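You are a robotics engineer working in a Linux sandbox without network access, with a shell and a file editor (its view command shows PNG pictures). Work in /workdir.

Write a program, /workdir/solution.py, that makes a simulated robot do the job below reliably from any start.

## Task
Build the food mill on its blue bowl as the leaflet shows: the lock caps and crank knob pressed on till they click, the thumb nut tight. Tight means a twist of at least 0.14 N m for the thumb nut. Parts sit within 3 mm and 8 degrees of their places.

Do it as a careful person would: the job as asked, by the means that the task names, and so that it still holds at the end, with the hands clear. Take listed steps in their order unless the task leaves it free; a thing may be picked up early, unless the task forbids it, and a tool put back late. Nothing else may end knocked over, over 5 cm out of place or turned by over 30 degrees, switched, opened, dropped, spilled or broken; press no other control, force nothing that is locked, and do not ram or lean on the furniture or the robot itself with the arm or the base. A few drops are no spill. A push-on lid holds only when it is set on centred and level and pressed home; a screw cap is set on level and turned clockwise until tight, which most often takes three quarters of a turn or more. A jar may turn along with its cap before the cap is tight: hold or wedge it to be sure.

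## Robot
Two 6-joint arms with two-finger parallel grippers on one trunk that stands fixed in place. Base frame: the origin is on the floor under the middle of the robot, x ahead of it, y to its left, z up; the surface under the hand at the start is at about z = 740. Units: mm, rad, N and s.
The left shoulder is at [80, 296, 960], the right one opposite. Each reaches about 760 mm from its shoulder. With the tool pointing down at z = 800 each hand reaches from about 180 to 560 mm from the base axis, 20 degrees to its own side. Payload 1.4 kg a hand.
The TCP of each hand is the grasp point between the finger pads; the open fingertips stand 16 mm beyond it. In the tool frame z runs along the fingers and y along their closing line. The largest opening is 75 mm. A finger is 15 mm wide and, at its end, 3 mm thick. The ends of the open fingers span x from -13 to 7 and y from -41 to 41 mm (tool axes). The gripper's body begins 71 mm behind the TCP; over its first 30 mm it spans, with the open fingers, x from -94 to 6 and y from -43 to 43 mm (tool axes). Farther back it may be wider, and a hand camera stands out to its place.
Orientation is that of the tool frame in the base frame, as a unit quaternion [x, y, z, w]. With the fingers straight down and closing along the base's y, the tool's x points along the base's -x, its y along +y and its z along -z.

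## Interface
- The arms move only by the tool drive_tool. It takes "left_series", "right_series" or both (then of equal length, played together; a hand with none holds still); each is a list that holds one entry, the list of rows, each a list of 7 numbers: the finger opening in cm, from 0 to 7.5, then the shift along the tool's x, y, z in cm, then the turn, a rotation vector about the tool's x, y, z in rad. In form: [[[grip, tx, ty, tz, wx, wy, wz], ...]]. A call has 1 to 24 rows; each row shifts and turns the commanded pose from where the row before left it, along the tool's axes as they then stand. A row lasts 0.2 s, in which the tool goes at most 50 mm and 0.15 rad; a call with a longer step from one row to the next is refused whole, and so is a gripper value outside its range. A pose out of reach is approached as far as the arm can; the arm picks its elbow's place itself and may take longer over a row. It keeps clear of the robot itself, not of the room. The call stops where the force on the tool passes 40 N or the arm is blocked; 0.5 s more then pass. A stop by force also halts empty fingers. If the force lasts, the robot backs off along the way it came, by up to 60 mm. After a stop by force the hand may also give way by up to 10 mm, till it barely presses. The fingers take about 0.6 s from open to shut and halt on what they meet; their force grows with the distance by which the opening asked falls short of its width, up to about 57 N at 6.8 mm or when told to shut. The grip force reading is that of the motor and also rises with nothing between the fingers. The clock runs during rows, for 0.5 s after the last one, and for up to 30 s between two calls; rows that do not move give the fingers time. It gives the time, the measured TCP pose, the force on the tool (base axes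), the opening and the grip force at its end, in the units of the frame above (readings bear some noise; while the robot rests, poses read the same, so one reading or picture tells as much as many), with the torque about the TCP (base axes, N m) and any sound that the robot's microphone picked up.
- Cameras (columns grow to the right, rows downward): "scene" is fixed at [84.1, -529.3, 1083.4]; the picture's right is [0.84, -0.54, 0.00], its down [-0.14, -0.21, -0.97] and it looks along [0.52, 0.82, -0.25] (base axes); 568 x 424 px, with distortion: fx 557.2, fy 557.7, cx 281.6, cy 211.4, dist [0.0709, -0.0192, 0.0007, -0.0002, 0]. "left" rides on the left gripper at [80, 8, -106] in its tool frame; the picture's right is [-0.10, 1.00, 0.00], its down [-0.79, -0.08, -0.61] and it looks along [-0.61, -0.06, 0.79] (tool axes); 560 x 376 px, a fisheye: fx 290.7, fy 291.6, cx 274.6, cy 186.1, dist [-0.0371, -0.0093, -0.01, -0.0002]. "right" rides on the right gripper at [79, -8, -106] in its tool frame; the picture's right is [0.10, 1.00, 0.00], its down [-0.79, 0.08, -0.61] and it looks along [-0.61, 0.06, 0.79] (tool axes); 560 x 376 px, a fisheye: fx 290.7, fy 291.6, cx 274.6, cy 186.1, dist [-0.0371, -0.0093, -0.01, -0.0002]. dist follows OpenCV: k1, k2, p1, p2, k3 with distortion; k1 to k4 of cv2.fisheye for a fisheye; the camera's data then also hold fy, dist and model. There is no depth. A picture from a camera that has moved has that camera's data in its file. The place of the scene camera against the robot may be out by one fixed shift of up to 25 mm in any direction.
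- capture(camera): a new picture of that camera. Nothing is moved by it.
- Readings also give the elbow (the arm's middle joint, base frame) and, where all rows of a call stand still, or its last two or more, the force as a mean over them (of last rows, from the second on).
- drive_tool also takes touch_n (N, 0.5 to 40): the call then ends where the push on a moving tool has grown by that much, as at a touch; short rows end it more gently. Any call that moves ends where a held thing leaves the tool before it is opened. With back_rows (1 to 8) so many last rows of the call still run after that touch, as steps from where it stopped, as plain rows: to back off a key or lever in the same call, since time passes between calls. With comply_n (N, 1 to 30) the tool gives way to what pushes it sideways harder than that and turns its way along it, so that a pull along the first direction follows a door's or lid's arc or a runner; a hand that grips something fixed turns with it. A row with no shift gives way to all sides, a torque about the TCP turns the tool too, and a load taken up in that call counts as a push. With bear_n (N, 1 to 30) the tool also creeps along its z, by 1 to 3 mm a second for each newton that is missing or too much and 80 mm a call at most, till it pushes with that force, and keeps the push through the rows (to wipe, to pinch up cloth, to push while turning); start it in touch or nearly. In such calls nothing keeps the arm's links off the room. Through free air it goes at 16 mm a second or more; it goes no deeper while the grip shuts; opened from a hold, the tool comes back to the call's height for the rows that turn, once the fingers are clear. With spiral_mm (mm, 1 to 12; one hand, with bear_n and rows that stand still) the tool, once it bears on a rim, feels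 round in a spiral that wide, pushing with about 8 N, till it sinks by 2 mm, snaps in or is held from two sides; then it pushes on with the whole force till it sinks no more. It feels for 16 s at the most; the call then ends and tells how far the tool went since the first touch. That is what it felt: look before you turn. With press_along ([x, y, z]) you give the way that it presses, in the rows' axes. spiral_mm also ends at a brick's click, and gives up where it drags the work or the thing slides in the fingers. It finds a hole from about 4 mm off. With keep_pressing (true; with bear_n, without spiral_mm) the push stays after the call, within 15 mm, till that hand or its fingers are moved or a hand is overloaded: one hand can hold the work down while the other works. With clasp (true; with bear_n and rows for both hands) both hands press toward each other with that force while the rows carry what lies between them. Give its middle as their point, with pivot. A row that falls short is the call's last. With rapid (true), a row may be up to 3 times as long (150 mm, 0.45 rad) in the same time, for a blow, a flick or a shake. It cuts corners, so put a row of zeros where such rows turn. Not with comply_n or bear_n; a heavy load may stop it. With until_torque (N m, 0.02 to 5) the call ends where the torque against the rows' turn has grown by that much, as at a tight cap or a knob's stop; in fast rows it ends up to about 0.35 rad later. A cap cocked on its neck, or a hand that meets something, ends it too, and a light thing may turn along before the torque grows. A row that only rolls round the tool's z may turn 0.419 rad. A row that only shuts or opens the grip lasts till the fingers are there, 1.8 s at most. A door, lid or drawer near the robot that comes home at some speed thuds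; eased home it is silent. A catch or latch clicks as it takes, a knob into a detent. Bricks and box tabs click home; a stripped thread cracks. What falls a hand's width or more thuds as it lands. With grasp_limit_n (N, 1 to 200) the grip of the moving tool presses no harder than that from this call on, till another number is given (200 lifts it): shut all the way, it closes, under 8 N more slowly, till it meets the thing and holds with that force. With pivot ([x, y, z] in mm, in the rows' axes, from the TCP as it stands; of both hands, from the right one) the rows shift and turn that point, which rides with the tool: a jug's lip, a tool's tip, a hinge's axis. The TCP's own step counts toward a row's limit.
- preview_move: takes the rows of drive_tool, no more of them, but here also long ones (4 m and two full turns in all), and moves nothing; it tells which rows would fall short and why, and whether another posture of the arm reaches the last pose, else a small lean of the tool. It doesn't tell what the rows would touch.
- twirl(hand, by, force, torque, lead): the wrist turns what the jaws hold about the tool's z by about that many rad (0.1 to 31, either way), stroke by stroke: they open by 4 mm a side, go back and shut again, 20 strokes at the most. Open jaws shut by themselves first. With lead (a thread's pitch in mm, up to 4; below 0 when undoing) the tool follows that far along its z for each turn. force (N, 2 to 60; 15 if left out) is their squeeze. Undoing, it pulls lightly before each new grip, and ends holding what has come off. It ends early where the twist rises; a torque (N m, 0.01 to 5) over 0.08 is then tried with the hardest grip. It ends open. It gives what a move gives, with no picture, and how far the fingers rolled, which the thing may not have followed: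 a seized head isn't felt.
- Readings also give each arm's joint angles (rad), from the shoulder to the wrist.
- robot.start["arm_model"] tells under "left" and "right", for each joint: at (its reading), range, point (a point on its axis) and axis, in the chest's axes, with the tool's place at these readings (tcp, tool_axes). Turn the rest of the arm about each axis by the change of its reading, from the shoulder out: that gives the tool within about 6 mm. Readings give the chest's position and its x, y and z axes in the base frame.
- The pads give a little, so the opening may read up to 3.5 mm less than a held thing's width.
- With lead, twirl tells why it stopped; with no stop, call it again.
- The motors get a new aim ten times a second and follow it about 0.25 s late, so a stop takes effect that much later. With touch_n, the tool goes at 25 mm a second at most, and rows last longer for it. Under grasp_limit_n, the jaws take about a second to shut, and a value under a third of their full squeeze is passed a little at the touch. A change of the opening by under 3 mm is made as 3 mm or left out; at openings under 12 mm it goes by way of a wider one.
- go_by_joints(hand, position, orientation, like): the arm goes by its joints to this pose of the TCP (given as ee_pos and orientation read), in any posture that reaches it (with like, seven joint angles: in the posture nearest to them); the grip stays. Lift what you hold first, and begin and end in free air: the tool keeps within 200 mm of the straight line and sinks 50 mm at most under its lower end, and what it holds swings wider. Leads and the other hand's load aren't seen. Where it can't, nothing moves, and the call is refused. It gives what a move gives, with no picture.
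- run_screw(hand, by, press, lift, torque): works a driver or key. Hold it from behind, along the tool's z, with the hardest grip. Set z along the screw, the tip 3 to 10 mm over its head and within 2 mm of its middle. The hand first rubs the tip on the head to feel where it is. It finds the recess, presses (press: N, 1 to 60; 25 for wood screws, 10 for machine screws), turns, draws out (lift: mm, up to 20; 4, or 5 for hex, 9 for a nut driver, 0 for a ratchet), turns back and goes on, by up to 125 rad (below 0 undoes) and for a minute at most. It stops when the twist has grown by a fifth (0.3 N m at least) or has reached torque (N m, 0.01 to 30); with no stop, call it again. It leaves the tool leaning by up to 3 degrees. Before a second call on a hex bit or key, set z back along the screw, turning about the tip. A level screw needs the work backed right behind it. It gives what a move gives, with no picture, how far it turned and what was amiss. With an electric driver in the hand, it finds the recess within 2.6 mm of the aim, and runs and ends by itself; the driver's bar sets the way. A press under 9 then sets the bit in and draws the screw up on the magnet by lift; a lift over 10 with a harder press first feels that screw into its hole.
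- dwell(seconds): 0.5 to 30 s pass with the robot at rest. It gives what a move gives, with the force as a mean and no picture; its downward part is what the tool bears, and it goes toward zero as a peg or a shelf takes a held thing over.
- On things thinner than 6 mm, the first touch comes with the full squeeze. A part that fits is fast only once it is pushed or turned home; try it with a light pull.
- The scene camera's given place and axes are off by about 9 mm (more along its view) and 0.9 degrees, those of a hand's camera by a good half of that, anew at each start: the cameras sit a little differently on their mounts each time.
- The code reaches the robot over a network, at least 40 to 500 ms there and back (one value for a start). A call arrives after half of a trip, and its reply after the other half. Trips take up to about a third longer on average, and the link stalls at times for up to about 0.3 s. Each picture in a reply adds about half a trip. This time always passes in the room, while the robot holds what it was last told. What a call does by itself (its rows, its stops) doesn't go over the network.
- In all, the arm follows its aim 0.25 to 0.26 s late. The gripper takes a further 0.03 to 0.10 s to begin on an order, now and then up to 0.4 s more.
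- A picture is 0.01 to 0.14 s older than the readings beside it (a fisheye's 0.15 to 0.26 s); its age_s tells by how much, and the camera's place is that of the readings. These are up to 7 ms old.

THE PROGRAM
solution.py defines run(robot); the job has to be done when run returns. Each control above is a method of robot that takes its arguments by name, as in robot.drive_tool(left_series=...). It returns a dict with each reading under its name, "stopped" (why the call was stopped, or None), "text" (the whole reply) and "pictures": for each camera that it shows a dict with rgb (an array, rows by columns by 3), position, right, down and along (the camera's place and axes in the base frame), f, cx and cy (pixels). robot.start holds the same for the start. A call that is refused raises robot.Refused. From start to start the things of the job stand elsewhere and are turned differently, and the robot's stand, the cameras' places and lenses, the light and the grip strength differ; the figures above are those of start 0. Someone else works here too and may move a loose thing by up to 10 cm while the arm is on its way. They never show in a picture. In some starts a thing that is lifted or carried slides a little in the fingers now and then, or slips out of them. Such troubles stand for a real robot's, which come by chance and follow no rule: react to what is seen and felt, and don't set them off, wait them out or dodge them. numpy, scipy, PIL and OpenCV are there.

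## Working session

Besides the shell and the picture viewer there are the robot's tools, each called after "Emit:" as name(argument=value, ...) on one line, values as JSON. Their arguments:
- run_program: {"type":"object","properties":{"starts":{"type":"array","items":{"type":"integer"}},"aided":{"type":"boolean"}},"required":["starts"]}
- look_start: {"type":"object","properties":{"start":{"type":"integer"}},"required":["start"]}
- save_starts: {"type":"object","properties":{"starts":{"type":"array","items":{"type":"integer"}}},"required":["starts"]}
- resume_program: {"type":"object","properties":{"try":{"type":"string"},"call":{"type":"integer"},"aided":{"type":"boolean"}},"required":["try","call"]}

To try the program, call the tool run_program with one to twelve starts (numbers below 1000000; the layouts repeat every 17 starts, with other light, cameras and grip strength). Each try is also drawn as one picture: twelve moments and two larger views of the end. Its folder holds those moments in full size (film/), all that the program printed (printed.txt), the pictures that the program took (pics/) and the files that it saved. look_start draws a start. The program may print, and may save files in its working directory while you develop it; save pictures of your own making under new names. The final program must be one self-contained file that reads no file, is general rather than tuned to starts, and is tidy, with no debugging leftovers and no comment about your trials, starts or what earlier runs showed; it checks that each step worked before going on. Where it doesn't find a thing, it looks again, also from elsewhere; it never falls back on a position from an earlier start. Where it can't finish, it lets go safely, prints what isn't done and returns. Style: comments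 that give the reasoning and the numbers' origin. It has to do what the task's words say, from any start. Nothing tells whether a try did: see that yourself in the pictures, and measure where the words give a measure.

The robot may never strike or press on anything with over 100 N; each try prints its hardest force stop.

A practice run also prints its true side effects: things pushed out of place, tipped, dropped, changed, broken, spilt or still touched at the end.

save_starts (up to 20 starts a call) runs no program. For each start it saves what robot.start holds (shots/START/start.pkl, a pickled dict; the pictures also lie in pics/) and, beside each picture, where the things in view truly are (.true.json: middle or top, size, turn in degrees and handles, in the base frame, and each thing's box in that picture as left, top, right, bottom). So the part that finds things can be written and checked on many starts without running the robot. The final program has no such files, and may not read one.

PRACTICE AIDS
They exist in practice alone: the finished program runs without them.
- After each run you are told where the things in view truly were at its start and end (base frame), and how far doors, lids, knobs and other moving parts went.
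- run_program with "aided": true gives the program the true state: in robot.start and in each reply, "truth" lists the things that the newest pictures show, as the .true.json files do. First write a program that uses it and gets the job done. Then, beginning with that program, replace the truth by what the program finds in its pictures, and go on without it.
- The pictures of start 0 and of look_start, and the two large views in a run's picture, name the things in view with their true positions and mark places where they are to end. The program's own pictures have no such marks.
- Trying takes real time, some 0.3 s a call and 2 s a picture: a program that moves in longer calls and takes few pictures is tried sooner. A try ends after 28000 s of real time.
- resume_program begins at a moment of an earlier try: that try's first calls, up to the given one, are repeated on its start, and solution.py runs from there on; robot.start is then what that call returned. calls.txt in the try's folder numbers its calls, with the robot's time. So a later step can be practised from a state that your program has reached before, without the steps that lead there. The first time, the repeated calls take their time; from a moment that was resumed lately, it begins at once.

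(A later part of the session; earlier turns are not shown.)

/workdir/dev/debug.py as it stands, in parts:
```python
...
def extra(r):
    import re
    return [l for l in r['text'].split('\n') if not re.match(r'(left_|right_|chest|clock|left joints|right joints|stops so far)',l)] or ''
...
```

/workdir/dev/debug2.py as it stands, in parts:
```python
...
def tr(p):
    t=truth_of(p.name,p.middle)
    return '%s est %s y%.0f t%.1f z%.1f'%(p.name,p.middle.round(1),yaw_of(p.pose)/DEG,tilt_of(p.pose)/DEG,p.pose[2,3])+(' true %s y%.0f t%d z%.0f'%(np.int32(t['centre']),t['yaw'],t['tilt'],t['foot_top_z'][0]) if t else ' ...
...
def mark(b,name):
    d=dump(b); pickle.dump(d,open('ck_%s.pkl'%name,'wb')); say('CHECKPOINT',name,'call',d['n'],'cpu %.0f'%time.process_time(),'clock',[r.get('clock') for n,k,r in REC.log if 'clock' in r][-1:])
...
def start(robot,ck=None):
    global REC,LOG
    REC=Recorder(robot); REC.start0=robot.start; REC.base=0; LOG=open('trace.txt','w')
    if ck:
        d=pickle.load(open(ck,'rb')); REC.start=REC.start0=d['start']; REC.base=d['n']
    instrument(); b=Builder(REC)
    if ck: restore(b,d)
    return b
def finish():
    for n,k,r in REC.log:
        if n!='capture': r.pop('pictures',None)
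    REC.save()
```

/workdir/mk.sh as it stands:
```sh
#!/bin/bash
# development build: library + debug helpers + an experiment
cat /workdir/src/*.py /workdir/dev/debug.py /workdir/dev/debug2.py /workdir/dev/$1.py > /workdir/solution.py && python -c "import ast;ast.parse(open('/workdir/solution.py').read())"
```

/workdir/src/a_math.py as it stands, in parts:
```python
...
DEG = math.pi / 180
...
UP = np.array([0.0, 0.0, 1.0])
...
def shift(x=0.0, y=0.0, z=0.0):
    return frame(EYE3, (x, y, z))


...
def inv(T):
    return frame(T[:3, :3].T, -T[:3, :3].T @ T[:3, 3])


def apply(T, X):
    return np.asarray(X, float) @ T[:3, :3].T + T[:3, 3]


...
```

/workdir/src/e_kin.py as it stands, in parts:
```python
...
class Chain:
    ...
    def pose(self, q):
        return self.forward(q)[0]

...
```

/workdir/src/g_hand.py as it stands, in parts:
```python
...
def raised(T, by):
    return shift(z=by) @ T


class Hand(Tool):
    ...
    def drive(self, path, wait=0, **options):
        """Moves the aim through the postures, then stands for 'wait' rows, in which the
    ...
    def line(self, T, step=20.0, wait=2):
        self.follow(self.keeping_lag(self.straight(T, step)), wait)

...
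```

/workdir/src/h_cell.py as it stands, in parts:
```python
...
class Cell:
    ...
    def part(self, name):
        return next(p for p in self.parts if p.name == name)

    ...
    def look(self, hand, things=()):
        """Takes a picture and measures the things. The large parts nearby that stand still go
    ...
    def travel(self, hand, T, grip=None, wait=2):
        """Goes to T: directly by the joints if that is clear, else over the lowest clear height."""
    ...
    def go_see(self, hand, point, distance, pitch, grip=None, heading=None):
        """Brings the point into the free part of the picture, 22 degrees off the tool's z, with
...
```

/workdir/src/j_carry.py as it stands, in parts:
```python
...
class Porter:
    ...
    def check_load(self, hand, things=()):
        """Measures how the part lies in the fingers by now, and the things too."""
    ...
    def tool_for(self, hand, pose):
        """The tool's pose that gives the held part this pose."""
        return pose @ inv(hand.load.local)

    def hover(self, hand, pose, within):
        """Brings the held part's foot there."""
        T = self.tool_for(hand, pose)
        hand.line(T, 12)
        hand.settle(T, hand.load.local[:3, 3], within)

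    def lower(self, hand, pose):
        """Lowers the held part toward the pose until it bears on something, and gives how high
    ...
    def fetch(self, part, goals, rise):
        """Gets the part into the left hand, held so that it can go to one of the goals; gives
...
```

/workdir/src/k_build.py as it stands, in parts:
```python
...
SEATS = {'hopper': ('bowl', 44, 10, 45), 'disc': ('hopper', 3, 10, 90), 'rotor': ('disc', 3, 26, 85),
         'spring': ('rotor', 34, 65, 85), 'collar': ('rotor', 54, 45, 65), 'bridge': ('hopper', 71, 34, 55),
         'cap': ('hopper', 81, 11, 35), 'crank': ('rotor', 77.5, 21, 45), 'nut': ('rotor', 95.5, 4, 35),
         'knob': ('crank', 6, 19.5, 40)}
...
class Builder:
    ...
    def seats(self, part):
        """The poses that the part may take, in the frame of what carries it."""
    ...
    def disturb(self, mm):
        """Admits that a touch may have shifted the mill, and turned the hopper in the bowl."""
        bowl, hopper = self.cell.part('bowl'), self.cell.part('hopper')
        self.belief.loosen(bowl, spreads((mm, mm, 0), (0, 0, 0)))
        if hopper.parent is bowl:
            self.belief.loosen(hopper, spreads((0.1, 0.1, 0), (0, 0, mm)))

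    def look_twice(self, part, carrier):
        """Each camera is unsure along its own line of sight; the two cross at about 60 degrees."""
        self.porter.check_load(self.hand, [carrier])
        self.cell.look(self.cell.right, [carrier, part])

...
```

```bash
cd /workdir; cat src/k_build.py src/l_screw.py
```

```text
# ----------------------------------------------------------------------------------------------
# Building the mill, in the leaflet's order.
# ----------------------------------------------------------------------------------------------

# For each part: what carries it, the height of its foot over that one's, how far above that
# seat it first meets the mill, and how high over the seat it is brought in.
SEATS = {'hopper': ('bowl', 44, 10, 45), 'disc': ('hopper', 3, 10, 90), 'rotor': ('disc', 3, 26, 85),
         'spring': ('rotor', 34, 65, 85), 'collar': ('rotor', 54, 45, 65), 'bridge': ('hopper', 71, 34, 55),
         'cap': ('hopper', 81, 11, 35), 'crank': ('rotor', 77.5, 21, 45), 'nut': ('rotor', 95.5, 4, 35),
         'knob': ('crank', 6, 19.5, 40)}
NUT_HOME, THREAD = 89.0, 1.0        # the nut's foot over the rotor's when screwed down; the pitch
HEX = 60 * DEG                      # the crank sits on a hexagon of the shaft


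class Builder:
    def __init__(self, robot):
        self.cell = Cell(robot)
        self.finder = Finder(self.cell)
        self.porter = Porter(self.cell, self.finder)
        self.belief, self.hand = self.cell.belief, self.cell.left
        self.done = []

    # ---- putting a part on

    def seats(self, part):
        """The poses that the part may take, in the frame of what carries it."""
        carrier, height = SEATS[part.name][:2]
        if part.name == 'hopper':
            # With the ears toward the left arm, the fingers later close across the bridge.
            bowl = self.cell.part(carrier).pose
            ahead = self.hand.heading_to(bowl[:3, 3]) - yaw_of(bowl)
            return [frame(rot_z(ahead + a * DEG), height * UP) for a in (0, 15, -15)]
        if part.name == 'cap':
            taken = [np.sign(p.local[0, 3]) for p in self.done if p.name == 'cap']
            return [shift(side * POST_X, 0, height) for side in (1, -1) if side not in taken]
        if part.name == 'crank':
            return [frame(rot_z(k * HEX), height * UP) for k in range(6)]
        return [shift(PIN_X * (part.name == 'knob'), 0, height)]

    def disturb(self, mm):
        """Admits that a touch may have shifted the mill, and turned the hopper in the bowl."""
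        bowl, hopper = self.cell.part('bowl'), self.cell.part('hopper')
        self.belief.loosen(bowl, spreads((mm, mm, 0), (0, 0, 0)))
        if hopper.parent is bowl:
            self.belief.loosen(hopper, spreads((0.1, 0.1, 0), (0, 0, mm)))

    def look_twice(self, part, carrier):
        """Each camera is unsure along its own line of sight; the two cross at about 60 degrees."""
        self.porter.check_load(self.hand, [carrier])
        self.cell.look(self.cell.right, [carrier, part])

    def insert(self, part):
        """Fetches the part and lowers it until it rests on its seat; gives the seat."""
        cell, porter, hand = self.cell, self.porter, self.hand
        name, _, meets, rise = SEATS[part.name]
        carrier = cell.part(name)
        seat = inv(carrier.pose) @ porter.fetch(part, [carrier.pose @ s for s in self.seats(part)], rise)
        cell.travel(hand, porter.tool_for(hand, raised(carrier.pose @ seat, rise)))
        self.disturb(0.5)
        view = porter.check_load(hand, [carrier])
        if not any(view.fits[p].good for p in view.fits if p in self.done + [cell.part('bowl')]):
            raise Setback('the mill is not where it was seen')
        hand.bound_for = [porter.tool_for(hand, raised(carrier.pose @ seat, z)) for z in (0, rise / 2)]
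        cell.go_see(cell.right, apply(carrier.pose @ seat, max(meets, rise - 30) * UP),
                    270 if part.name == 'hopper' else 230, 62 * DEG, 75)
        hand.bound_for = []
        cell.look(cell.right, [carrier, part])
        level = meets + 3
        hand.line(porter.tool_for(hand, raised(carrier.pose @ seat, level + 3)))
        # The bores have about 0.5 mm of play. Where one catches, it is lifted and measured
        # again, and after that tried a little to each side.
        for aside in [(0, 0), (0, 0), (0.7, 0), (-0.7, 0), (0, 0.7), (0, -0.7), (0, 0), (0, 0)]:
            for looks in range(4):
                self.look_twice(part, carrier)
                goal = shift(*aside) @ carrier.pose @ seat
                if looks and norm((part.pose - goal)[:2, 3]) < 0.45:
                    break
                porter.hover(hand, raised(goal, level), 0.4)
            height = porter.lower(hand, goal)
            if height < (6 if part.name in ('cap', 'knob') else 2.5):
                return seat
            level = height + 3
            hand.aim = hand.state.q
            hand.line(porter.tool_for(hand, raised(goal, level + 1)))
            self.disturb(0.5)
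        raise Setback(f'the {part.name} catches {height:.0f} mm over its seat')

    def press(self, part, seat, clicks):
        """Pushes harder and harder until the part clicks. The push leans toward the middle of
        the bowl's foot, so that it can't tip the mill."""
        hand, goal = self.hand, self.cell.part(SEATS[part.name][0]).pose @ seat
        inward = (self.cell.part('bowl').pose[:3, 3] - goal[:3, 3]) * (1, 1, 0)
        direction = unit(unit(inward) * (norm(inward) - 42) / 125 - UP)
        q = hand.straight(self.porter.tool_for(hand, goal))[-1]
        for asked in range(12, 61, 6):      # about 0.6 of it arrives
            if self.cell.clicks > clicks:
                break
            hand.drive([hand.pushing(q, asked * direction)], 3)
            if hand.halted:
                break
        hand.drive([q], 2)
        if self.cell.clicks == clicks:
            raise Setback(f'the {part.name} does not click')

    def leave(self, part, seat):
        """Lets go of the part and looks whether it sits."""
        cell, carrier = self.cell, self.cell.part(SEATS[part.name][0])
        self.porter.let_go(self.hand, carrier, 16 if part.name == 'hopper' else 10, 70 if part.name == 'disc' else 45)
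        self.disturb(0.7)
        # A free crank droops by about 8 degrees until the nut is on.
        droop = 5 if part.name == 'crank' else 0
        self.belief.loosen(part, spreads(1.2, (1.5, 1.5 + droop, 1.5)))
        seen = [cell.look(hand, [carrier, part]).fits[part].good for hand in cell.hands]
        off = inv(seat) @ part.local
        if not any(seen):
            raise Setback(f'the {part.name} is not seen on the mill')
        if norm(off[:3, 3]) > 2.5 or tilt_of(off) > (5 + 2 * droop) * DEG:
            raise Setback(f'the {part.name} sits {norm(off[:3, 3]):.1f} mm and {tilt_of(off) / DEG:.0f} degrees off')
        self.belief.assume(carrier, part, seat, spreads((0.5, 0.5, 0.3), (0.3, FREE if droop else 0.3, FREE)))

    def mount(self, part):
        clicks = self.cell.clicks
        if part.name == 'hopper':
            self.porter.locate(self.cell.part('bowl'))
        seat = self.insert(part)
        if part.name in ('cap', 'knob'):
            self.press(part, seat, clicks)
        if part.name == 'nut':
            Screwing(self, part).run()
        else:
            self.leave(part, seat)

    # ---- setbacks

    def withdraw(self, hand):
        """Lifts the hand clear, and puts back on the table what it holds."""
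        part = hand.load
        hand.aim, hand.bound_for = hand.state.q, []
        if part is not None and hand.emptied():
            self.belief.attach(part, None)
            hand.load = part = None
        if part is None:
            hand.set_grip(min(hand.state.opening + 12, 75))
        for rise in (70, 45, 20):
            if hand.reach(raised(hand.pose, rise), hand.state.q) is not None:
                hand.line(raised(hand.pose, rise), 12)
                break
        if part is not None:
            self.cell.park(self.cell.other(hand))
            self.porter.set_down(hand, hand.taken_from)

    def build(self):
        self.finder.survey()
        for part in self.cell.parts[1:]:
            for attempts_left in range(3, -1, -1):
                try:
                    self.mount(part)
                    break
                except Setback as setback:
                    print(f'{part.name}: {setback}')
                    for hand in self.cell.hands:
                        self.withdraw(hand)
                    if not attempts_left:
                        raise
            self.done.append(part)


class Screwing:
    """Screws the thumb nut down and tightens it. The mill stands too far off for the tool to
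    point straight down, so the leaning tool swings about the shaft, stroke by stroke. Nothing
    holds the rotor but its friction on the disc, so the hand pushes down while it turns."""

    def __init__(self, builder, nut):
        self.builder, self.cell, self.belief, self.hand, self.nut = builder, builder.cell, builder.belief, builder.hand, nut
        self.rotor, self.crank = self.cell.part('rotor'), self.cell.part('crank')
        self.heading = self.hand.heading_to(nut.middle)
        self.angle = wrap(yaw_of(self.hand.pose) + math.pi - self.heading)
        self.hold = inv(frame(rot_z(self.heading + self.angle), nut.pose[:3, 3])) @ self.hand.pose
        self.low = self.high = 0.0

    def pose(self, angle):
        return frame(rot_z(self.heading + angle), self.nut.pose[:3, 3]) @ self.hold

    def widest(self, side):
        """How far the tool can swing to that side."""
        for limit in range(80, 9, -10):
            try:
                path = self.hand.arc(self.pose, self.angle, side * (limit + 4) * DEG)
            except Setback:
                continue
            if self.hand.chain.room(path[-1]) > 3 * DEG and self.hand.allowed(path):
                return side * limit * DEG
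        return 0.0

    def stroke(self, to, push, pieces=1):
        """Turns the held nut while pushing down; gives the twist read after each piece."""
        hand, asked, twists = self.hand, 1.5 * push, []
        start = hand.pose
        q = hand.straight(self.pose(self.angle))[-1]
        for _ in range(4):
            hand.drive([hand.pushing(q, -asked * UP)], 2)
            if push < 10 or hand.force[2] > push - 2 or hand.halted:
                break
            asked += 1.2 * (push - hand.force[2])
        for a in np.linspace(self.angle, to, pieces + 1)[1:]:
            hand.drive([hand.pushing(q, -asked * UP) for q in hand.arc(self.pose, self.angle, a, (3.4 if pieces > 1 else 6) * DEG)])
            if hand.halted:
                raise Setback(f'turning the nut was stopped: {hand.halted}')
            self.angle = a
            twists.append(hand.torque[2] + cross((hand.pose[:3, 3] - self.nut.pose[:3, 3]) / 1000, hand.force)[2])
        hand.drive(hand.straight(self.pose(to)), 2)
        return wrap(yaw_of(start) - yaw_of(hand.pose)), twists

    def regrip(self, angle, look=False):
        hand = self.hand
        hand.set_grip(PINCH['nut'][0] + 10)
        self.hold = pinch(math.acos(-self.hold[2, 2]), *PINCH['nut'][1:])
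        hand.follow(hand.arc(self.pose, self.angle, angle))
        self.angle = angle
        if look:
            self.measure()
        hand.settle(self.pose(angle), PADS[:3, 3], 1.0, 3)
        hand.set_grip(0, grasp_limit_n=200)
        if abs(hand.state.opening - PINCH['nut'][0] + 1) > 3:
            raise Setback(f'the fingers closed to {hand.state.opening} mm on the nut')

    def measure(self):
        self.builder.disturb(1.2)
        self.belief.loosen(self.nut, spreads((0.3, 0.3, 0.5), 0))
        return self.cell.look(self.hand, [self.nut])

    def run(self):
        hand, nut = self.hand, self.nut
        self.belief.attach(nut, self.rotor)
        hand.load = None
        self.belief.assume(self.rotor, nut, frame(rot_z(yaw_of(nut.local)), SEATS['nut'][1] * UP), spreads(0.3, (0.2, 0.2, FREE)))
        self.cell.park(self.cell.right)
        self.low, self.high = self.widest(-1), self.widest(1)
        turned = 0.0
        for count in range(40):
            turn, twists = self.stroke(self.low, 6, 4 if count % 4 == 0 else 1)
            turned += turn
            nut.local = raised(nut.local, -min(THREAD * turn / (2 * math.pi), nut.local[2, 3] - NUT_HOME))
            if turned > 6.0 * 2 * math.pi:
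                break
            self.regrip(self.high, count % 2 == 0)
        for count in range(6):
            self.regrip(self.high * 0.6, True)
            turn, twists = self.stroke(self.low * 0.6, 28, 6)
            if min(twists[1:]) > 0.22:
                break
        hand.set_grip(45)
        hand.line(raised(hand.pose, 45))
        self.measure()


def run(robot):
    builder = Builder(robot)
    builder.build()
```

```bash
cd /workdir; cat dev/debug.py dev/debug2.py dev/full.py; cat tr.py lg.py ov.py rp.py ck.py dumpfits.py; ls runs | tail -30
```

```text
import pickle, time
np.set_printoptions(precision=2, suppress=True, linewidth=200)
TRUE={'mill bowl':'bowl','mill hopper':'hopper','sieve disc':'disc','mill rotor':'rotor','rotor spring':'spring','spring collar':'collar','mill bridge':'bridge','lock cap':'cap','mill crank':'crank','thumb nut':'nut','crank knob':'knob'}
def true_pose(t):
    T=frame(rot_z(t['yaw']*DEG),[t['centre'][0],t['centre'][1],TABLE]); n=TRUE[t['name']]
    if n=='crank': T=T@shift(-22)
    if n=='knob': T=T@frame(rot_z(math.pi))@frame(rot_y(math.pi/2),[-15.75,0,11])
    return T
class Recorder:
    def __init__(s,robot): s.robot=robot; s.start=robot.start; s.log=[]; s.previews=[]; s.Refused=robot.Refused; s.truth={}; s.count=0; s.note(robot.start)
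    def note(s,r):
        s.newest=r.get('truth',getattr(s,'newest',[]))
        for t in r.get('truth',[]): s.truth[(t['name'],tuple(t['centre']))]=t
    def __getattr__(s,name):
        def f(**kw):
            r=getattr(s.robot,name)(**kw); s.count+=1
            if name=='preview_move':
                s.previews.append(r['text'])
                return r
            s.log.append((name,kw,r)); s.note(r); return r
        return f
    def save(s): pickle.dump(dict(start=s.start,log=s.log,previews=s.previews),open('log.pkl','wb'))
def overlay(view,fits,k=2):
    im=cv2.resize(np.uint8(255*(view.rgb[:,:,::-1]/255)**0.75),None,fx=k,fy=k,interpolation=cv2.INTER_CUBIC)
    for th,f in fits.items():
        if len(f.X)==0: continue
        uv=view.pixel(apply(f.pose,f.X)); col=(0,255,0) if getattr(f,'good',True) else (0,0,255)
        for p in uv: cv2.circle(im,tuple(np.int32(((p+.5)*k-.5)*8)),6,col,-1,cv2.LINE_AA,3)
        cv2.putText(im,'%.2f'%f.match,tuple(np.int32(uv.min(0)*k)),0,.4,(255,0,0))
    return im
def sheet(ims,n,fn='v/a.png'):
    ims=list(ims)
    while len(ims)%n: ims.append(ims[0]*0)
    cv2.imwrite(fn,np.vstack([np.hstack(ims[i:i+n]) for i in range(0,len(ims),n)]))
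def init_truth(cell,truths,noise=0):
    free=list(cell.parts)
    for t in truths:
        if t['name'] not in TRUE: continue
        p=next((p for p in free if p.name==TRUE[t['name']]),None)
        if p is None: continue
        free.remove(p); T=true_pose(t)
        cell.belief.put(p,None,T,np.full(6,1e-3)); cell.belief.loosen(p,spreads((2,2,.15),(.1,.1,2)),shift(*T[:3,3]))
def replay(run):
    """cell with a fake robot, and the run's views"""
    L=pickle.load(open(f'/workdir/runs/{run}/log.pkl','rb'))
    class R: start=L['start']
    cell=Cell(R); V=[]; T={}
    for t in L['start'].get('truth',[]): T[(t['name'],tuple(t['centre']))]=t
    for i,(n,k,r) in enumerate(L['log']):
        for t in r.get('truth',[]): T[(t['name'],tuple(t['centre']))]=t
        if n=='capture':
            R.capture=lambda **kw:r; v=getattr(cell,k['camera']).photograph(); v.truth=r.get('truth'); v.index=i; V.append(v)
        else:
            for h in cell.hands: h.take_in(r)
    return cell,V,list(T.values())
import os,sys,types
def film(cell):
    """keeps an overlay of every look"""
    if hasattr(Cell,'_m'): return
    Cell._m=Cell.measure; os.makedirs('ov',exist_ok=True)
    def measure(self,view,things):
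        fits=Cell._m(self,view,things); n=len(self.robot.log)
        cv2.imwrite('ov/%04d_%s.jpg'%(n,view.hand.side),overlay(view,fits),[1,92]); return fits
    Cell.measure=measure
def tell(cell,*names):
    for p in cell.parts:
        if p.name in names:
            c=apply(p.pose,p.shape.middle); ts=[t for t in cell.robot.newest if TRUE.get(t['name'])==p.name]
            t=min(ts,key=lambda t:norm(t['centre']-c)) if ts else None
            print('   [%d]'%len(cell.robot.log),p.name,'est',c,'yaw %.1f tilt %.1f foot %.1f'%(yaw_of(p.pose)/DEG,tilt_of(p.pose)/DEG,p.pose[2,3]),'| true',t and (t['centre'],t['yaw'],t['tilt'],t['foot_top_z']))
def dump_cell(cell):
    ix=lambda n: None if n is None else cell.belief.nodes.index(n)
    d=dict(P=cell.belief.P,start=cell.robot.start0,n=cell.robot.base+cell.robot.count,nodes=[],clutter=[(c.spread,c.height,T) for c,T in cell.clutter],wall=cell.wall)
    for n in cell.belief.nodes:
        if isinstance(n,Hand): d['nodes'].append(dict(errors=n.errors,slack_at=n.slack_at,aim=n.aim,grip=n.grip,load=ix(n.load),state=(n.state.read,n.state.q,n.state.opening)))
        else: d['nodes'].append(dict(local=n.local,parent=ix(n.parent),known=n.known))
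    return d
def checkpoint(cell,name):
    d=dump_cell(cell); pickle.dump(d,open('ck_%s.pkl'%name,'wb')); print('CHECKPOINT',name,'call',d['n'])
def begin(robot,ck=None):
    rec=Recorder(robot); rec.start0=robot.start; rec.base=0
    if ck:
        d=pickle.load(open(ck,'rb')); rec.start=rec.start0=d['start']; rec.base=d['n']
    cell=Cell(rec); film(cell)
    if ck:
        cell.belief.P=d['P']; N=cell.belief.nodes; cell.wall=d['wall']; cell.clutter=[(Shape(rod(r,0,h)),T) for r,h,T in d['clutter']]
        for n,e in zip(N,d['nodes']):
            for k,v in e.items():
                if k in('load','parent'): v=None if v is None else N[v]
                if k=='state': v=Reading(*v)
                setattr(n,k,v)
    return cell
def aided_survey(cell):
    Porter(cell).park(cell.right)
    for hand,sg in zip(cell.hands,(1,-1)):
        for x,y,g in ((380,330,75),(560,330,35),(520,100,75),(360,100,35)) if sg>0 else ((380,-150,75),(580,-120,35),(520,60,75),(380,60,35)):
            cell.go_see(hand,np.array([x,y,TABLE]),300,(12 if x>450 else -5)*DEG,g)
            cell.views=getattr(cell,'views',[])+[hand.photograph()]
        Porter(cell).park(hand)
    init_truth(cell,list(cell.robot.truth.values()))
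    for v in cell.views:
        cell.measure_fingers(v); eye=v.hand.camera.pose_at(v.states)
        th=[p for p in cell.parts if p.known and angle_between(p.pose[:3,3]-eye[:3,3],eye[:3,2])<50*DEG and norm(p.pose[:3,3]-eye[:3,3])<420]
        th.sort(key=lambda p:-p.shape.radius/norm(p.pose[:3,3]-eye[:3,3])); cell.measure(v,th)
    for t in cell.robot.truth.values():
        if t['name'] not in TRUE and 'leaflet' not in t['name']: cell.clutter.append((Shape(rod(max(t['size'][:2])/2,0,t['size'][2])),shift(*t['centre'][:2],TABLE)))
    cell.wall=max(p.pose[1,3]+p.shape.spread for p in cell.parts)+45

def extra(r):
    import re
    return [l for l in r['text'].split('\n') if not re.match(r'(left_|right_|chest|clock|left joints|right joints|stops so far)',l)] or ''
def lower(P,hand,goal,heights,wait=2,**kw):
    part=hand.load
    for h in heights:
        T=P.tool_for(hand,raised(goal(),h))
        r=hand.drive(hand.keeping_lag(hand.straight(T,4)),wait,**kw)
        print('  lower',h,'at',apply(inv(goal()),part.pose[:3,3]),'F',hand.force,'lag',hand.chain.pose(hand.aim)[:3,3]-hand.state.read[:3,3],extra(r))
    return apply(inv(goal()),part.pose[:3,3])[2]
def spiral(hand,goal,force=8,mm=4):
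    r=hand.drive([],2,bear_n=force,spiral_mm=mm,press_along=(hand.pose[:3,:3].T@-UP).tolist())
    print('  spiral at',apply(inv(goal()),hand.load.pose[:3,3]),'F',hand.force,r['clock'],extra(r))
    return apply(inv(goal()),hand.load.pose[:3,3])[2]
def watch(cell,point,things,dist=200,pitch=62):
    cell.go_see(cell.right,point,dist,pitch*DEG,75); cell.look(cell.right,things)
import functools, inspect
class Stop(Exception): pass
def nm(x):
    if isinstance(x,Thing): return x.name
    if isinstance(x,Hand): return x.side[0]
    if isinstance(x,(float,np.floating)): return '%.2f'%x
    if isinstance(x,(int,str,bool,np.bool_)) or x is None: return str(x)
    if isinstance(x,(list,tuple)) and len(x)<10: return '['+','.join(nm(y) for y in x)+']'
    return '.'
def say(*a): print('[%d]'%len(REC.log),*a,file=LOG); LOG.flush()
def hook(cls,name,after=None,before=None):
    f=getattr(cls,name)
    @functools.wraps(f)
    def g(self,*a,**k):
        if before: before(self,*a,**k)
        r=f(self,*a,**k)
        if after: after(self,r,*a,**k)
        return r
    setattr(cls,name,g)
def truth_of(name,near=None):
    ts=[t for t in REC.newest if TRUE.get(t['name'])==name]
    return None if not ts else ts[0] if near is None else min(ts,key=lambda t:norm(t['centre']-near))
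def tr(p):
    t=truth_of(p.name,p.middle)
    return '%s est %s y%.0f t%.1f z%.1f'%(p.name,p.middle.round(1),yaw_of(p.pose)/DEG,tilt_of(p.pose)/DEG,p.pose[2,3])+(' true %s y%.0f t%d z%.0f'%(np.int32(t['centre']),t['yaw'],t['tilt'],t['foot_top_z'][0]) if t else '')
def dump(b):
    c=b.cell; N=c.belief.nodes; ix=lambda n:None if n is None else N.index(n)
    d=dict(P=c.belief.P,start=REC.start0,n=REC.base+REC.count,nodes=[],clutter=[vars(x) for x,_ in c.clutter],cell={k:v for k,v in vars(c).items() if isinstance(v,(int,float,np.floating))},
           tints={h.side:t for h,t in b.finder.table_tints.items()},done=[ix(p) for p in b.done])
    for n in N:
        e={k:v for k,v in vars(n).items() if k not in('belief','chain','cell','cache','camera','shape')}
        for k in('load','parent'):
            if k in e: e[k]=ix(e[k])
        if 'state' in e: e['state']=(n.state.read,n.state.q,n.state.opening)
        d['nodes'].append(e)
    return d
def mark(b,name):
    d=dump(b); pickle.dump(d,open('ck_%s.pkl'%name,'wb')); say('CHECKPOINT',name,'call',d['n'],'cpu %.0f'%time.process_time(),'clock',[r.get('clock') for n,k,r in REC.log if 'clock' in r][-1:])
def restore(b,d):
    c=b.cell; N=c.belief.nodes; c.belief.P=d['P']; vars(c).update(d['cell']); c.clutter=[]
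    for v in d['clutter']:
        x=Clutter.__new__(Clutter); vars(x).update(v); c.clutter.append((x,np.eye(4)))
    b.finder.table_tints={getattr(c,s):t for s,t in d['tints'].items()}; b.done=[N[i] for i in d['done']]
    for n,e in zip(N,d['nodes']):
        for k,v in e.items():
            if k in('load','parent'): v=None if v is None else N[v]
            if k=='state': v=Reading(*v)
            setattr(n,k,v)
def instrument():
    os.makedirs('ov',exist_ok=True)
    def looked(s,v,hand,things=()):
        cv2.imwrite('ov/%04d_%s.jpg'%(len(REC.log),hand.side),overlay(v,v.fits),[1,90])
        say('  look',hand.side[0],' '.join('%s:%.2f%s'%(p.name[:3],f.match,'' if f.good else '!') for p,f in v.fits.items()))
    hook(Cell,'look',looked)
    def called(s,r,control,**k):
        if control=='preview_move': return
        e=[l for l in (extra(r) or []) if l and not l.startswith(('picture','left:','right:','left camera','right camera'))] if control!='capture' else []
        if e: say('  !!',str(e)[:400])
    hook(Cell,'call',called)
    hook(Finder,'survey',lambda s,r:say('survey front %.0f wall %.0f missing'%(s.cell.front,s.cell.wall),[p.name for p in s.cell.parts if not p.known]))
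    hook(Finder,'search',None,lambda s,p,*a,**k:say('SEARCH',p.name))
    hook(Finder,'find',lambda s,r,p,*a,**k:s.cell.clutter and say(' find',r,tr(p)))
    hook(Porter,'pick',lambda s,r,h,p,hold:say(' picked',h.side,'open',h.state.opening,'slid',(twist_of(hold.tool@p.local)/spreads(1,1)).round(1)),
         lambda s,h,p,hold:say(' pick',h.side,'pitch %.0f'%(math.acos(-hold.at(p.pose)[2,2])/DEG),tr(p)))
    hook(Porter,'hover',lambda s,r,h,pose,w:say('  hover miss',(h.load.pose[:3,3]-pose[:3,3]).round(1),'F',h.force))
    hook(Cell,'admit_surprise',lambda s,r,h,t,mm:say('  SURPRISE',h.side[0],t.name))
    hook(Builder,'look_twice',lambda s,r,p,c:say('  seen at',(p.pose[:3,3]-c.pose[:3,3]).round(1) if p.name not in('cap','knob') else (inv(c.pose)@p.pose)[:3,3].round(1),'tilt %.1f'%(tilt_of(p.pose)/DEG),'play %.2f'%(s.hand.errors[24]/DEG)))
    hook(Porter,'lower',lambda s,r,h,pose:say(' lower',h.load.name,'-> %.1f'%r,'at',(h.load.pose[:3,3]-pose[:3,3]).round(1),'F',h.force))
    hook(Builder,'press',lambda s,r,*a:say(' pressed',[x[2].get('left_mean force') for x in REC.log[-4:]]))
    hook(Builder,'leave',lambda s,r,p,seat:say(' left',tr(p),'|',tr(s.cell.part('hopper'))))
    hook(Builder,'withdraw',None,lambda s,h:say('WITHDRAW',h.side,nm(h.load)))
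    hook(Builder,'mount',None,lambda s,p:(say('==',p.name),mark(s,'%d_%d'%(s.cell.parts.index(p),len(REC.log)))))
    hook(Screwing,'run',None,lambda s:mark(s.builder,'screw'))
    hook(Screwing,'stroke',lambda s,r,to,push,*a:say('  stroke %.0f'%(r[0]/DEG),push,np.array(r[1]),'F',REC.log[-2][2]['left_wrist_force']))
    def nutinfo(s,r):
        y=lambda n:(truth_of(n) or {}).get('yaw',np.nan)
        say('  nut over rotor %.1f'%s.nut.local[2,3],'true z',(truth_of('nut') or {}).get('foot_top_z'),'nut %.0f rot %.0f crank %.0f (%.0f) bowl %.0f'%(y('nut'),y('rotor'),y('crank'),wrap(y('crank')-y('rotor'),60),y('bowl')),tr(s.cell.part('hopper')))
    hook(Screwing,'measure',nutinfo)
def start(robot,ck=None):
    global REC,LOG
    REC=Recorder(robot); REC.start0=robot.start; REC.base=0; LOG=open('trace.txt','w')
    if ck:
        d=pickle.load(open(ck,'rb')); REC.start=REC.start0=d['start']; REC.base=d['n']
    instrument(); b=Builder(REC)
    if ck: restore(b,d)
    return b
def finish():
    for n,k,r in REC.log:
        if n!='capture': r.pop('pictures',None)
    REC.save()
def run(robot):
    b=start(robot)
    try: b.build()
    except Exception as e:
        import traceback; traceback.print_exc(file=LOG); print('FAILED',repr(e))
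    finally: mark(b,'end'); finish()
import sys,re
# tr.py RUN part [max lines] : the trace of one part
run,part=sys.argv[1:3]; n=int(sys.argv[3]) if len(sys.argv)>3 else 60; on=False; out=[]
for l in open(f'/workdir/runs/{run}/trace.txt'):
    m=re.match(r'\[\d+\] == (\w+)',l)
    if m: on=m.group(1)==part
    if on and 'CHECKPOINT' not in l: out.append(l.rstrip()[:190])
a=int(sys.argv[4]) if len(sys.argv)>4 else 0
print('\n'.join(out[a:a+n]))
import pickle,sys,re
L=pickle.load(open(f'/workdir/runs/{sys.argv[1]}/log.pkl','rb'))['log']
a=int(sys.argv[2]); b=int(sys.argv[3]) if len(sys.argv)>3 else None
for i,(n,k,r) in list(enumerate(L))[a:b]:
    if n=='capture': print(i,n,k['camera']); continue
    side='right' if 'right_series' in k or k.get('hand')=='right' else 'left'
    rows=k.get(side+'_series',[[]])[0]
    extra=[l for l in r['text'].split('\n') if not re.match(r'(left_|right_|chest|clock|left joints|right joints|stops so far)',l)]
    print(i,n,side,len(rows),{x:y for x,y in k.items() if 'series' not in x},r.get('clock'),r.get(side+'_ee_pos'),'F',r.get(side+'_mean force',r.get(side+'_wrist_force')),'o',r.get(side+'_opening'),r.get(side+'_grip_force'),extra or '')
import sys,glob,cv2,numpy as np
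run=sys.argv[1]; ims=[]; full=sys.argv[2]=='f'
for n in sys.argv[2+full:]:
    f=glob.glob(f'/workdir/runs/{run}/ov/%04d_*.jpg'%int(n))[0]; im=cv2.imread(f)
    im=cv2.resize(im[:,40:1080],None,fx=.66,fy=.66,interpolation=cv2.INTER_AREA) if full else im[0:500,230:890].copy()
    cv2.putText(im,n,(5,20),0,.7,(0,0,255),2); ims.append(im)
k=min(len(ims),2) if len(ims)<=4 else 3
while len(ims)%k: ims.append(ims[0]*0)
im=np.vstack([np.hstack(ims[i:i+k]) for i in range(0,len(ims),k)])
if k==3: im=cv2.resize(im,None,fx=.7,fy=.7,interpolation=cv2.INTER_AREA)
cv2.imwrite('/workdir/v/a.png',im)
# offline replay of a logged run through the current sources
from lib import *
exec(compile(open('/workdir/dev/debug2.py').read(),'debug2','exec'),globals())
import lib
class Diverged(Exception): pass
class Player:
    class Refused(Exception): pass
    def __init__(s,run,until=None):
        s.L=pickle.load(open(f'/workdir/runs/{run}/log.pkl','rb')); s.start=s.L['start']; s.i=0; s.p=list(s.L.get('previews',[])); s.until=until
    def preview_move(s,**k): return dict(text=s.p.pop(0) if s.p else 'every row')
    def __getattr__(s,name):
        def f(**k):
            G=s.L['log']
            if name=='capture' and 0<s.i<len(G) and G[s.i][0]!=name and G[s.i-1][0]==name: return G[s.i-1][2]
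            if s.i>=len(s.L['log']) or s.i==s.until or s.L['log'][s.i][0]!=name: raise Diverged((s.i,name))
            s.i+=1; return s.L['log'][s.i-1][2]
        return f
def play(run,until=None,ck=None):
    os.makedirs('/tmp/rp',exist_ok=True); os.chdir('/tmp/rp')
    b=start(Player(run,until),ck)
    try: b.build()
    except Diverged as e: print('ended',e)
    os.chdir('/workdir'); return b
from lib import *
exec(compile(open('/workdir/dev/debug2.py').read(),'debug2','exec'),globals())
class Dummy:
    class Refused(Exception): pass
    def __init__(s,start): s.start=start
    def preview_move(s,**k): return dict(text='every row')
def load(run,name):
    f=sorted(glob.glob(f'/workdir/runs/{run}/ck_{name}*.pkl'))[-1]; d=pickle.load(open(f,'rb')); b=Builder(Dummy(d['start'])); restore(b,d); return b
def goals(b,part): c=b.cell.part(SEATS[part.name][0]); return [c.pose@s for s in b.seats(part)]
# replays a run with its own solution.py and dumps every look's fits
import os,sys,pickle; os.environ["OMP_NUM_THREADS"]=os.environ["OPENBLAS_NUM_THREADS"]="1"
run=sys.argv[1]; G={'__name__':'x'}; exec(compile(open(f'/workdir/runs/{run}/solution.py').read(),'sol','exec'),G)
class Diverged(BaseException): pass
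class Player:
    class Refused(Exception): pass
    def __init__(s): s.L=pickle.load(open(f'/workdir/runs/{run}/log.pkl','rb')); s.start=s.L['start']; s.i=0; s.p=list(s.L['previews'])
    def preview_move(s,**k): return dict(text=s.p.pop(0) if s.p else 'every row')
    def __getattr__(s,name):
        def f(**k):
            if s.i>=len(s.L['log']) or s.L['log'][s.i][0]!=name: raise Diverged((s.i,name))
            s.i+=1; return s.L['log'][s.i-1][2]
        return f
os.makedirs('/tmp/rp'+run,exist_ok=True); os.chdir('/tmp/rp'+run); P=Player(); b=G['start'](P); out=[]; inv=G['inv']
def looked(c,v,hand,things=()):
    into=inv(hand.camera.pose_at(v.states))
    out.append(dict(n=P.i,side=hand.side,pic=P.L['log'][P.i-1][2]['pictures'][hand.side],eye=inv(into),
      parts=[(p.name,into@p.pose_at(v.states),v.fits[p].match if p in v.fits else None,getattr(p.parent,'name','hand' if p.parent else None)) for p in c.parts if p.known],
      hands=[(into@h.pose_at(v.states),s.opening) for h,s in v.states.items()]))
G['hook'](G['Cell'],'look',looked)
try: b.build()
except (Diverged,Exception) as e: print(run,'ended',repr(e),P.i,len(P.L['log']))
import cv2
for l in out: l['pic']=dict(l['pic'],rgb=cv2.imencode('.png',l['pic']['rgb'])[1])
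pickle.dump(out,open(f'/workdir/runs/{run}/looks.pkl','wb'))
023_start20
023_start21
023_start22
023_start23
023_start24
023_start25
024_start26
024_start27
024_start28
024_start29
024_start30
024_start31
024_start32
024_start33
025_start38
026_start38
027_start0
027_start38
028_start34
028_start35
028_start36
028_start37
028_start38
028_start39
028_start40
028_start41
028_start42
028_start43
028_start44
028_start45
```

View /workdir/start0/pics/000_scene.png

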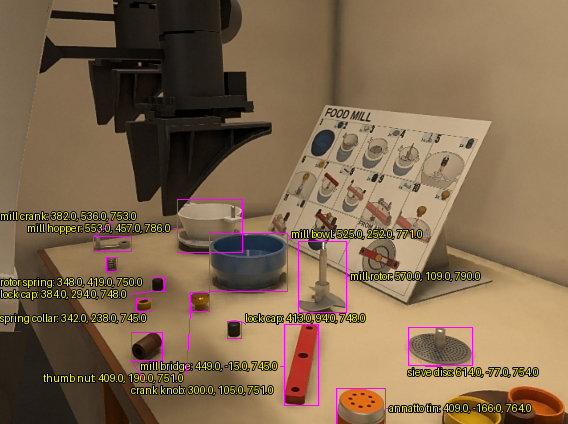

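```bash
cd /workdir; ls runs/028_start41 | head -50; python tr.py 028_start41 spring 80; cat lib.py
```

```text
calls.txt
ck_10_778.pkl
ck_11_1111.pkl
ck_11_1435.pkl
ck_11_1736.pkl
ck_1_20.pkl
ck_2_109.pkl
ck_2_153.pkl
ck_2_197.pkl
ck_2_66.pkl
ck_3_271.pkl
ck_4_317.pkl
ck_5_406.pkl
ck_6_478.pkl
ck_7_541.pkl
ck_8_617.pkl
ck_8_629.pkl
ck_8_641.pkl
ck_8_653.pkl
ck_9_718.pkl
ck_end.pkl
ck_screw.pkl
film
film.png
log.pkl
looks.pkl
ov
pics
printed.txt
solution.py
trace.txt
[317] == spring
[321]   look l bow:0.72 hop:0.51! cra:0.93 kno:0.98 col:1.00 spr:0.85
[321]  pick left pitch 22 spring est [312.9 341.7 750.4] y-1 t0.0 z740.4 true [313 345 750] y-172 t0 z740
[324]   look l bow:0.81 hop:0.82 cra:0.94 spr:0.77
[326]   look l bow:0.74 hop:0.84 cra:0.91 spr:0.85
[331]   look l bow:0.62 hop:0.77 cra:0.93 spr:0.81
[331]  picked left open 14.3 slid [ 0.5 -0.1 -0.7 -0.9  0.3 -0. ]
[333]   look l bow:0.71! hop:0.79 rot:0.79 spr:0.92
[336]   look r bow:0.44! hop:0.79 cra:0.89 rot:0.76 spr:0.79
[338]   look l bow:0.34! hop:0.80 bri:0.94 rot:0.83 spr:0.82
[339]   look r bow:0.22! hop:0.80 cra:0.89 rot:0.69 spr:0.98
[339]   seen at [ -2.5   0.3 100.8] tilt 0.3 play 0.18
[345]   hover miss [-0.5  0.1 -1.2] F [ 1.86 -0.63  0.54]
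[346]   look l bow:0.32! hop:0.79 bri:0.95 rot:0.81 spr:0.81
[347]   look r bow:0.23! hop:0.81 cra:0.85 rot:0.77 spr:0.94
[347]   seen at [ -0.2   0.2 100.8] tilt 0.4 play 0.17
[356]  lower spring -> 45.5 at [-0.  -0.6 42.8] F [-1.51  0.94  9.46]
[358]   look l bow:0.49! hop:0.78 bri:0.95 rot:0.87 spr:0.75
[360]   look r bow:0.13! hop:0.81 cra:0.91 rot:0.81! spr:0.96
[360]   seen at [ 0.5 -0.6 76.3] tilt 2.5 play -0.10
[362]   hover miss [-0.2 -0.3  0.5] F [1.41 0.45 0.51]
[363]   look l bow:0.28! hop:0.79 bri:0.95 rot:0.83 spr:0.89
[364]   look r bow:0.14! hop:0.81 cra:0.89 rot:0.69 spr:0.96
[364]   seen at [-0.7 -0.6 83.5] tilt 1.7 play -0.07
[370]   hover miss [0.4 0.9 0.2] F [ 3.06 -0.18 -0.41]
[372]   look l bow:0.41! hop:0.78 bri:0.95 rot:0.82 spr:0.82
[374]   look r bow:0.18! hop:0.79 cra:0.87 rot:0.73 spr:0.87
[374]   seen at [ 0.6  0.8 82.4] tilt 0.4 play -0.11
[380]   hover miss [-0.7  0.2  0.5] F [-0.75  0.16 -0.04]
[381]   look l bow:0.52! hop:0.78 bri:0.94 rot:0.78 spr:0.85
[382]   look r bow:0.13! hop:0.80 cra:0.90 rot:0.70 spr:0.91
[382]   seen at [-0.2 -0.  83.4] tilt 0.4 play 0.18
[399]  lower spring -> 0.7 at [ 0.1 -0.2 -0.8] F [-0.59  0.17  5.07]
[404]   look l bow:0.58! hop:0.76 rot:0.78 spr:0.72
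[406]   look r bow:0.21! hop:0.83 cra:0.89 rot:0.81 spr:0.00!
[406]  left spring est [486.3 219.7 834.5] y-26 t0.1 z824.5 true [487 224 834] y163 t0 z824 | hopper est [488.1 220.9 830.3] y4 t0.2 z784.3 true [488 225 830] y4 t0 z784
import os; os.environ["OMP_NUM_THREADS"]=os.environ["OPENBLAS_NUM_THREADS"]="1"
import glob
for _f in sorted(glob.glob('/workdir/src/*.py'))+['/workdir/dev/debug.py']: exec(compile(open(_f).read(),_f,'exec'))
```

```bash
cd /workdir; grep CHECKPOINT runs/028_start41/trace.txt | head -6; cat > dev/x16.py <<'EOF'
def run(robot):
    b=start(robot,'/workdir/runs/028_start41/ck_4_317.pkl')
    try:
        cell,porter,hand=b.cell,b.porter,b.hand; part=cell.part('spring')
        name,_,meets,rise=SEATS[part.name]; carrier=cell.part(name)
        seat=inv(carrier.pose)@porter.fetch(part,[carrier.pose@s for s in b.seats(part)],rise)
        cell.travel(hand,porter.tool_for(hand,raised(carrier.pose@seat,rise)))
        porter.check_load(hand,[carrier])
        hand.bound_for=[porter.tool_for(hand,raised(carrier.pose@seat,z)) for z in (0,rise/2)]
        cell.go_see(cell.right,apply(carrier.pose@seat,55*UP),230,62*DEG,75); hand.bound_for=[]
        cell.look(cell.right,[carrier,part])
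        hand.line(porter.tool_for(hand,raised(carrier.pose@seat,71)))
        for k in range(2):
            b.look_twice(part,carrier); porter.hover(hand,raised(carrier.pose@seat,68),0.4)
        porter.hover(hand,raised(carrier.pose@seat,58),0.4)
        b.look_twice(part,carrier)
        mark(b,'spring')
        goal=lambda:carrier.pose@seat
        for k in range(8):
            a=k*135*DEG; aside=1.1*np.array([math.cos(a),math.sin(a)])
            g=shift(*aside)@goal()
            porter.hover(hand,raised(g,50),0.4)
            h=porter.lower(hand,raised(g,45))+45
            print(k,aside,'h %.1f'%h,'at',(part.pose-goal())[:3,3],hand.force)
            if h>42:
                t0=REC.log[-1][2]['clock']
                hand.drive([],2,bear_n=6,spiral_mm=3,press_along=(hand.pose[:3,:3].T@-UP).tolist()); r=REC.log[-1][2]
                print('   spiral at',(part.pose-goal())[:3,3],'F',hand.force,'%.1f s'%(r['clock']-t0),extra(r))
            hand.aim=hand.state.q
            hand.line(porter.tool_for(hand,raised(goal(),54)),8)
            b.disturb(1.0); b.look_twice(part,carrier)
            print('   ',tr(cell.part('hopper')),tr(carrier))
    except Exception as e:
        import traceback; traceback.print_exc()
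    finally: finish()
EOF
./mk.sh x16
```

```text
[20] CHECKPOINT 1_20 call 38 cpu 13 clock [24.1]
[66] CHECKPOINT 2_66 call 95 cpu 15 clock [83.9]
[109] CHECKPOINT 2_109 call 152 cpu 17 clock [143.3]
[153] CHECKPOINT 2_153 call 210 cpu 19 clock [209.4]
[197] CHECKPOINT 2_197 call 269 cpu 22 clock [276.9]
[271] CHECKPOINT 3_271 call 357 cpu 27 clock [360.4]
```

```bash
cd /workdir; grep CHECKPOINT runs/028_start41/trace.txt | sed -n 7,9p; head -3 runs/028_start41/calls.txt
```

```text
[317] CHECKPOINT 4_317 call 413 cpu 29 clock [411.9]
[406] CHECKPOINT 5_406 call 513 cpu 33 clock [504.7]
[478] CHECKPOINT 6_478 call 598 cpu 37 clock [589.5]
1 0.1 s preview_move
2 2.5 s drive_tool
3 2.6 s preview_move
```

Emit:
resume_program(try="028_start41", call=413, aided=true)

```text
start 41: the program ran to its end; ended at 659 s after 166 calls; force stops 0; side effects: mill spring is still touched; picture: runs/029_start41/film.png
truly, at the start (base frame, mm): mill bowl middle [488.0, 225.0, 771.0], turned -104.0 degrees; mill hopper middle [546.0, 453.0, 786.0], turned 45.0 degrees; sieve disc middle [574.0, -86.0, 754.0], turned 67.0 degrees; mill rotor middle [528.0, 81.0, 790.0], turned -51.0 degrees; rotor spring middle [313.0, 345.0, 750.0], turned -172.0 degrees; spring collar middle [399.0, 399.0, 745.0], turned -108.0 degrees; mill bridge middle [410.0, 3.0, 745.0], turned -101.0 degrees; mill crank middle [420.0, 349.0, 753.0], turned 55.0 degrees; lock cap middle [477.0, -100.0, 748.0], turned 41.0 degrees; lock cap middle [262.0, 109.0, 748.0], turned 75.0 degrees; thumb nut middle [345.0, 111.0, 751.0], turned 18.0 degrees; crank knob middle [390.0, 483.0, 751.0], turned -162.0 degrees; red tin lid middle [288.0, -200.0, 746.0], turned -91.0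 degrees; annatto tin middle [373.0, -201.0, 764.0], turned -91.0 degrees; orange tin lid middle [287.0, -280.0, 746.0], turned -91.0 degrees; thyme tin middle [372.0, -281.0, 764.0], turned -91.0 degrees
truly, at the end (base frame, mm): mill bowl middle [489.0, 225.0, 771.0], turned -104.0 degrees; mill hopper middle [488.0, 225.0, 830.0], turned 4.0 degrees; sieve disc middle [489.0, 224.0, 801.0], turned 123.0 degrees; mill rotor middle [489.0, 224.0, 840.0], turned -41.0 degrees; rotor spring middle [488.0, 223.0, 885.0], turned 168.0 degrees; spring collar middle [399.0, 399.0, 745.0], turned -108.0 degrees; mill bridge middle [410.0, 3.0, 745.0], turned -101.0 degrees; mill crank middle [420.0, 349.0, 753.0], turned 55.0 degrees; lock cap middle [477.0, -100.0, 748.0], turned 41.0 degrees; lock cap middle [262.0, 109.0, 748.0], turned 75.0 degrees; thumb nut middle [345.0, 111.0, 751.0], turned 18.0 degrees; crank knob middle [390.0, 483.0, 751.0], turned -162.0 degrees; leaflet middle [738.0, 213.0, 873.0], turned -91.0 degrees
t [488.6 219.7 830.3] y4 t0.2 z784.2 true [488 225 830] y4 t0 z784 rotor est [487.7 219.1 840. ] y138 t0.2 z790.5 true [488 224 840] y-42 t0 z790
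2 [-0.  -1.1] h 45.4 at [-0.12 -0.51 43.2 ] [-0.42 -0.66  7.64]
   spiral at [ 0.86  0.88 42.78] F [-0.87  0.4   6.84] 16.8 s ['the left tool went since the first touch: [0.1, 1.1, 0.0]']
    hopper est [488.  219.8 830.3] y4 t0.2 z784.2 true [488 225 830] y4 t0 z784 rotor est [487.  219.2 840. ] y138 t0.2 z790.5 true [486 225 840] y-43 t0 z790
3 [0.78 0.78] h 47.5 at [ 0.78  0.65 44.32] [-1.73 -0.02 10.72]
   spiral at [ 1.06  2.66 16.29] F [-0.53 -0.18  5.56] 10.4 s ['the left tool went since the first touch: [-0.8, 2.5, -29.0]', 'stopped in row 2 (left hand): it sank and bears again, or is held from two sides; the commanded pose is now the measured one']
    hopper est [488.3 219.5 830.3] y4 t0.2 z784.2 true [488 225 830] y4 t0 z784 rotor est [487.4 218.9 840. ] y138 t0.2 z790.5 true [488 226 840] y-40 t0 z790
4 [-1.1  0. ] h 46.4 at [ 0.44  0.3  44.03] [-1.14  0.32  8.21]
   spiral at [ 0.26 -1.77 -0.26] F [-0.1   0.33  4.95] 10.7 s ['the left tool went since the first touch: [-2.5, -1.9, -44.6]', 'stopped in row 2 (left hand): it sank and bears again, or is held from two sides; the commanded pose is now the measured one']
    hopper est [488.3 219.3 830.3] y4 t0.2 z784.2 true [488 225 830] y4 t0 z784 rotor est [487.5 218.6 840. ] y138 t0.2 z790.5 true [488 224 840] y-43 t0 z790
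5 [ 0.78 -0.78] h 44.8 at [ 1.81 -0.97 42.86] [-2.85  0.79  6.45]
   spiral at [ 1.26 -0.35 42.09] F [-1.    0.38  6.94] 16.8 s ['the left tool went since the first touch: [-1.2, -0.1, -0.5]']
    hopper est [487.9 219.2 830.3] y4 t0.2 z784.2 true [488 225 830] y4 t0 z784 rotor est [487.1 218.6 840. ] y138 t0.1 z790.5 true [485 225 841] y-42 t2 z790
6 [0.  1.1] h 34.8 at [-0.99  0.61 34.83] [-1.24  0.34  0.17]
    hopper est [488.4 219.5 830.3] y4 t0.2 z784.2 true [488 225 830] y4 t0 z784 rotor est [487.6 218.8 840. ] y138 t0.2 z790.5 true [488 225 840] y-42 t0 z790
7 [-0.78 -0.78] h 44.5 at [-0.09 -0.41 42.8 ] [-1.42  0.91  4.86]
   spiral at [-0.41  0.05 -0.46] F [0.01 0.33 5.04] 11.1 s ['the left tool went since the first touch: [-2.0, 1.1, -44.6]', 'stopped in row 2 (left hand): it sank and bears again, or is held from two sides; the commanded pose is now the measured one']
    hopper est [488.3 219.4 830.3] y4 t0.2 z784.2 true [488 225 830] y4 t0 z784 rotor est [487.5 218.8 840. ] y138 t0.2 z790.5 true [489 224 840] y-41 t0 z790
```

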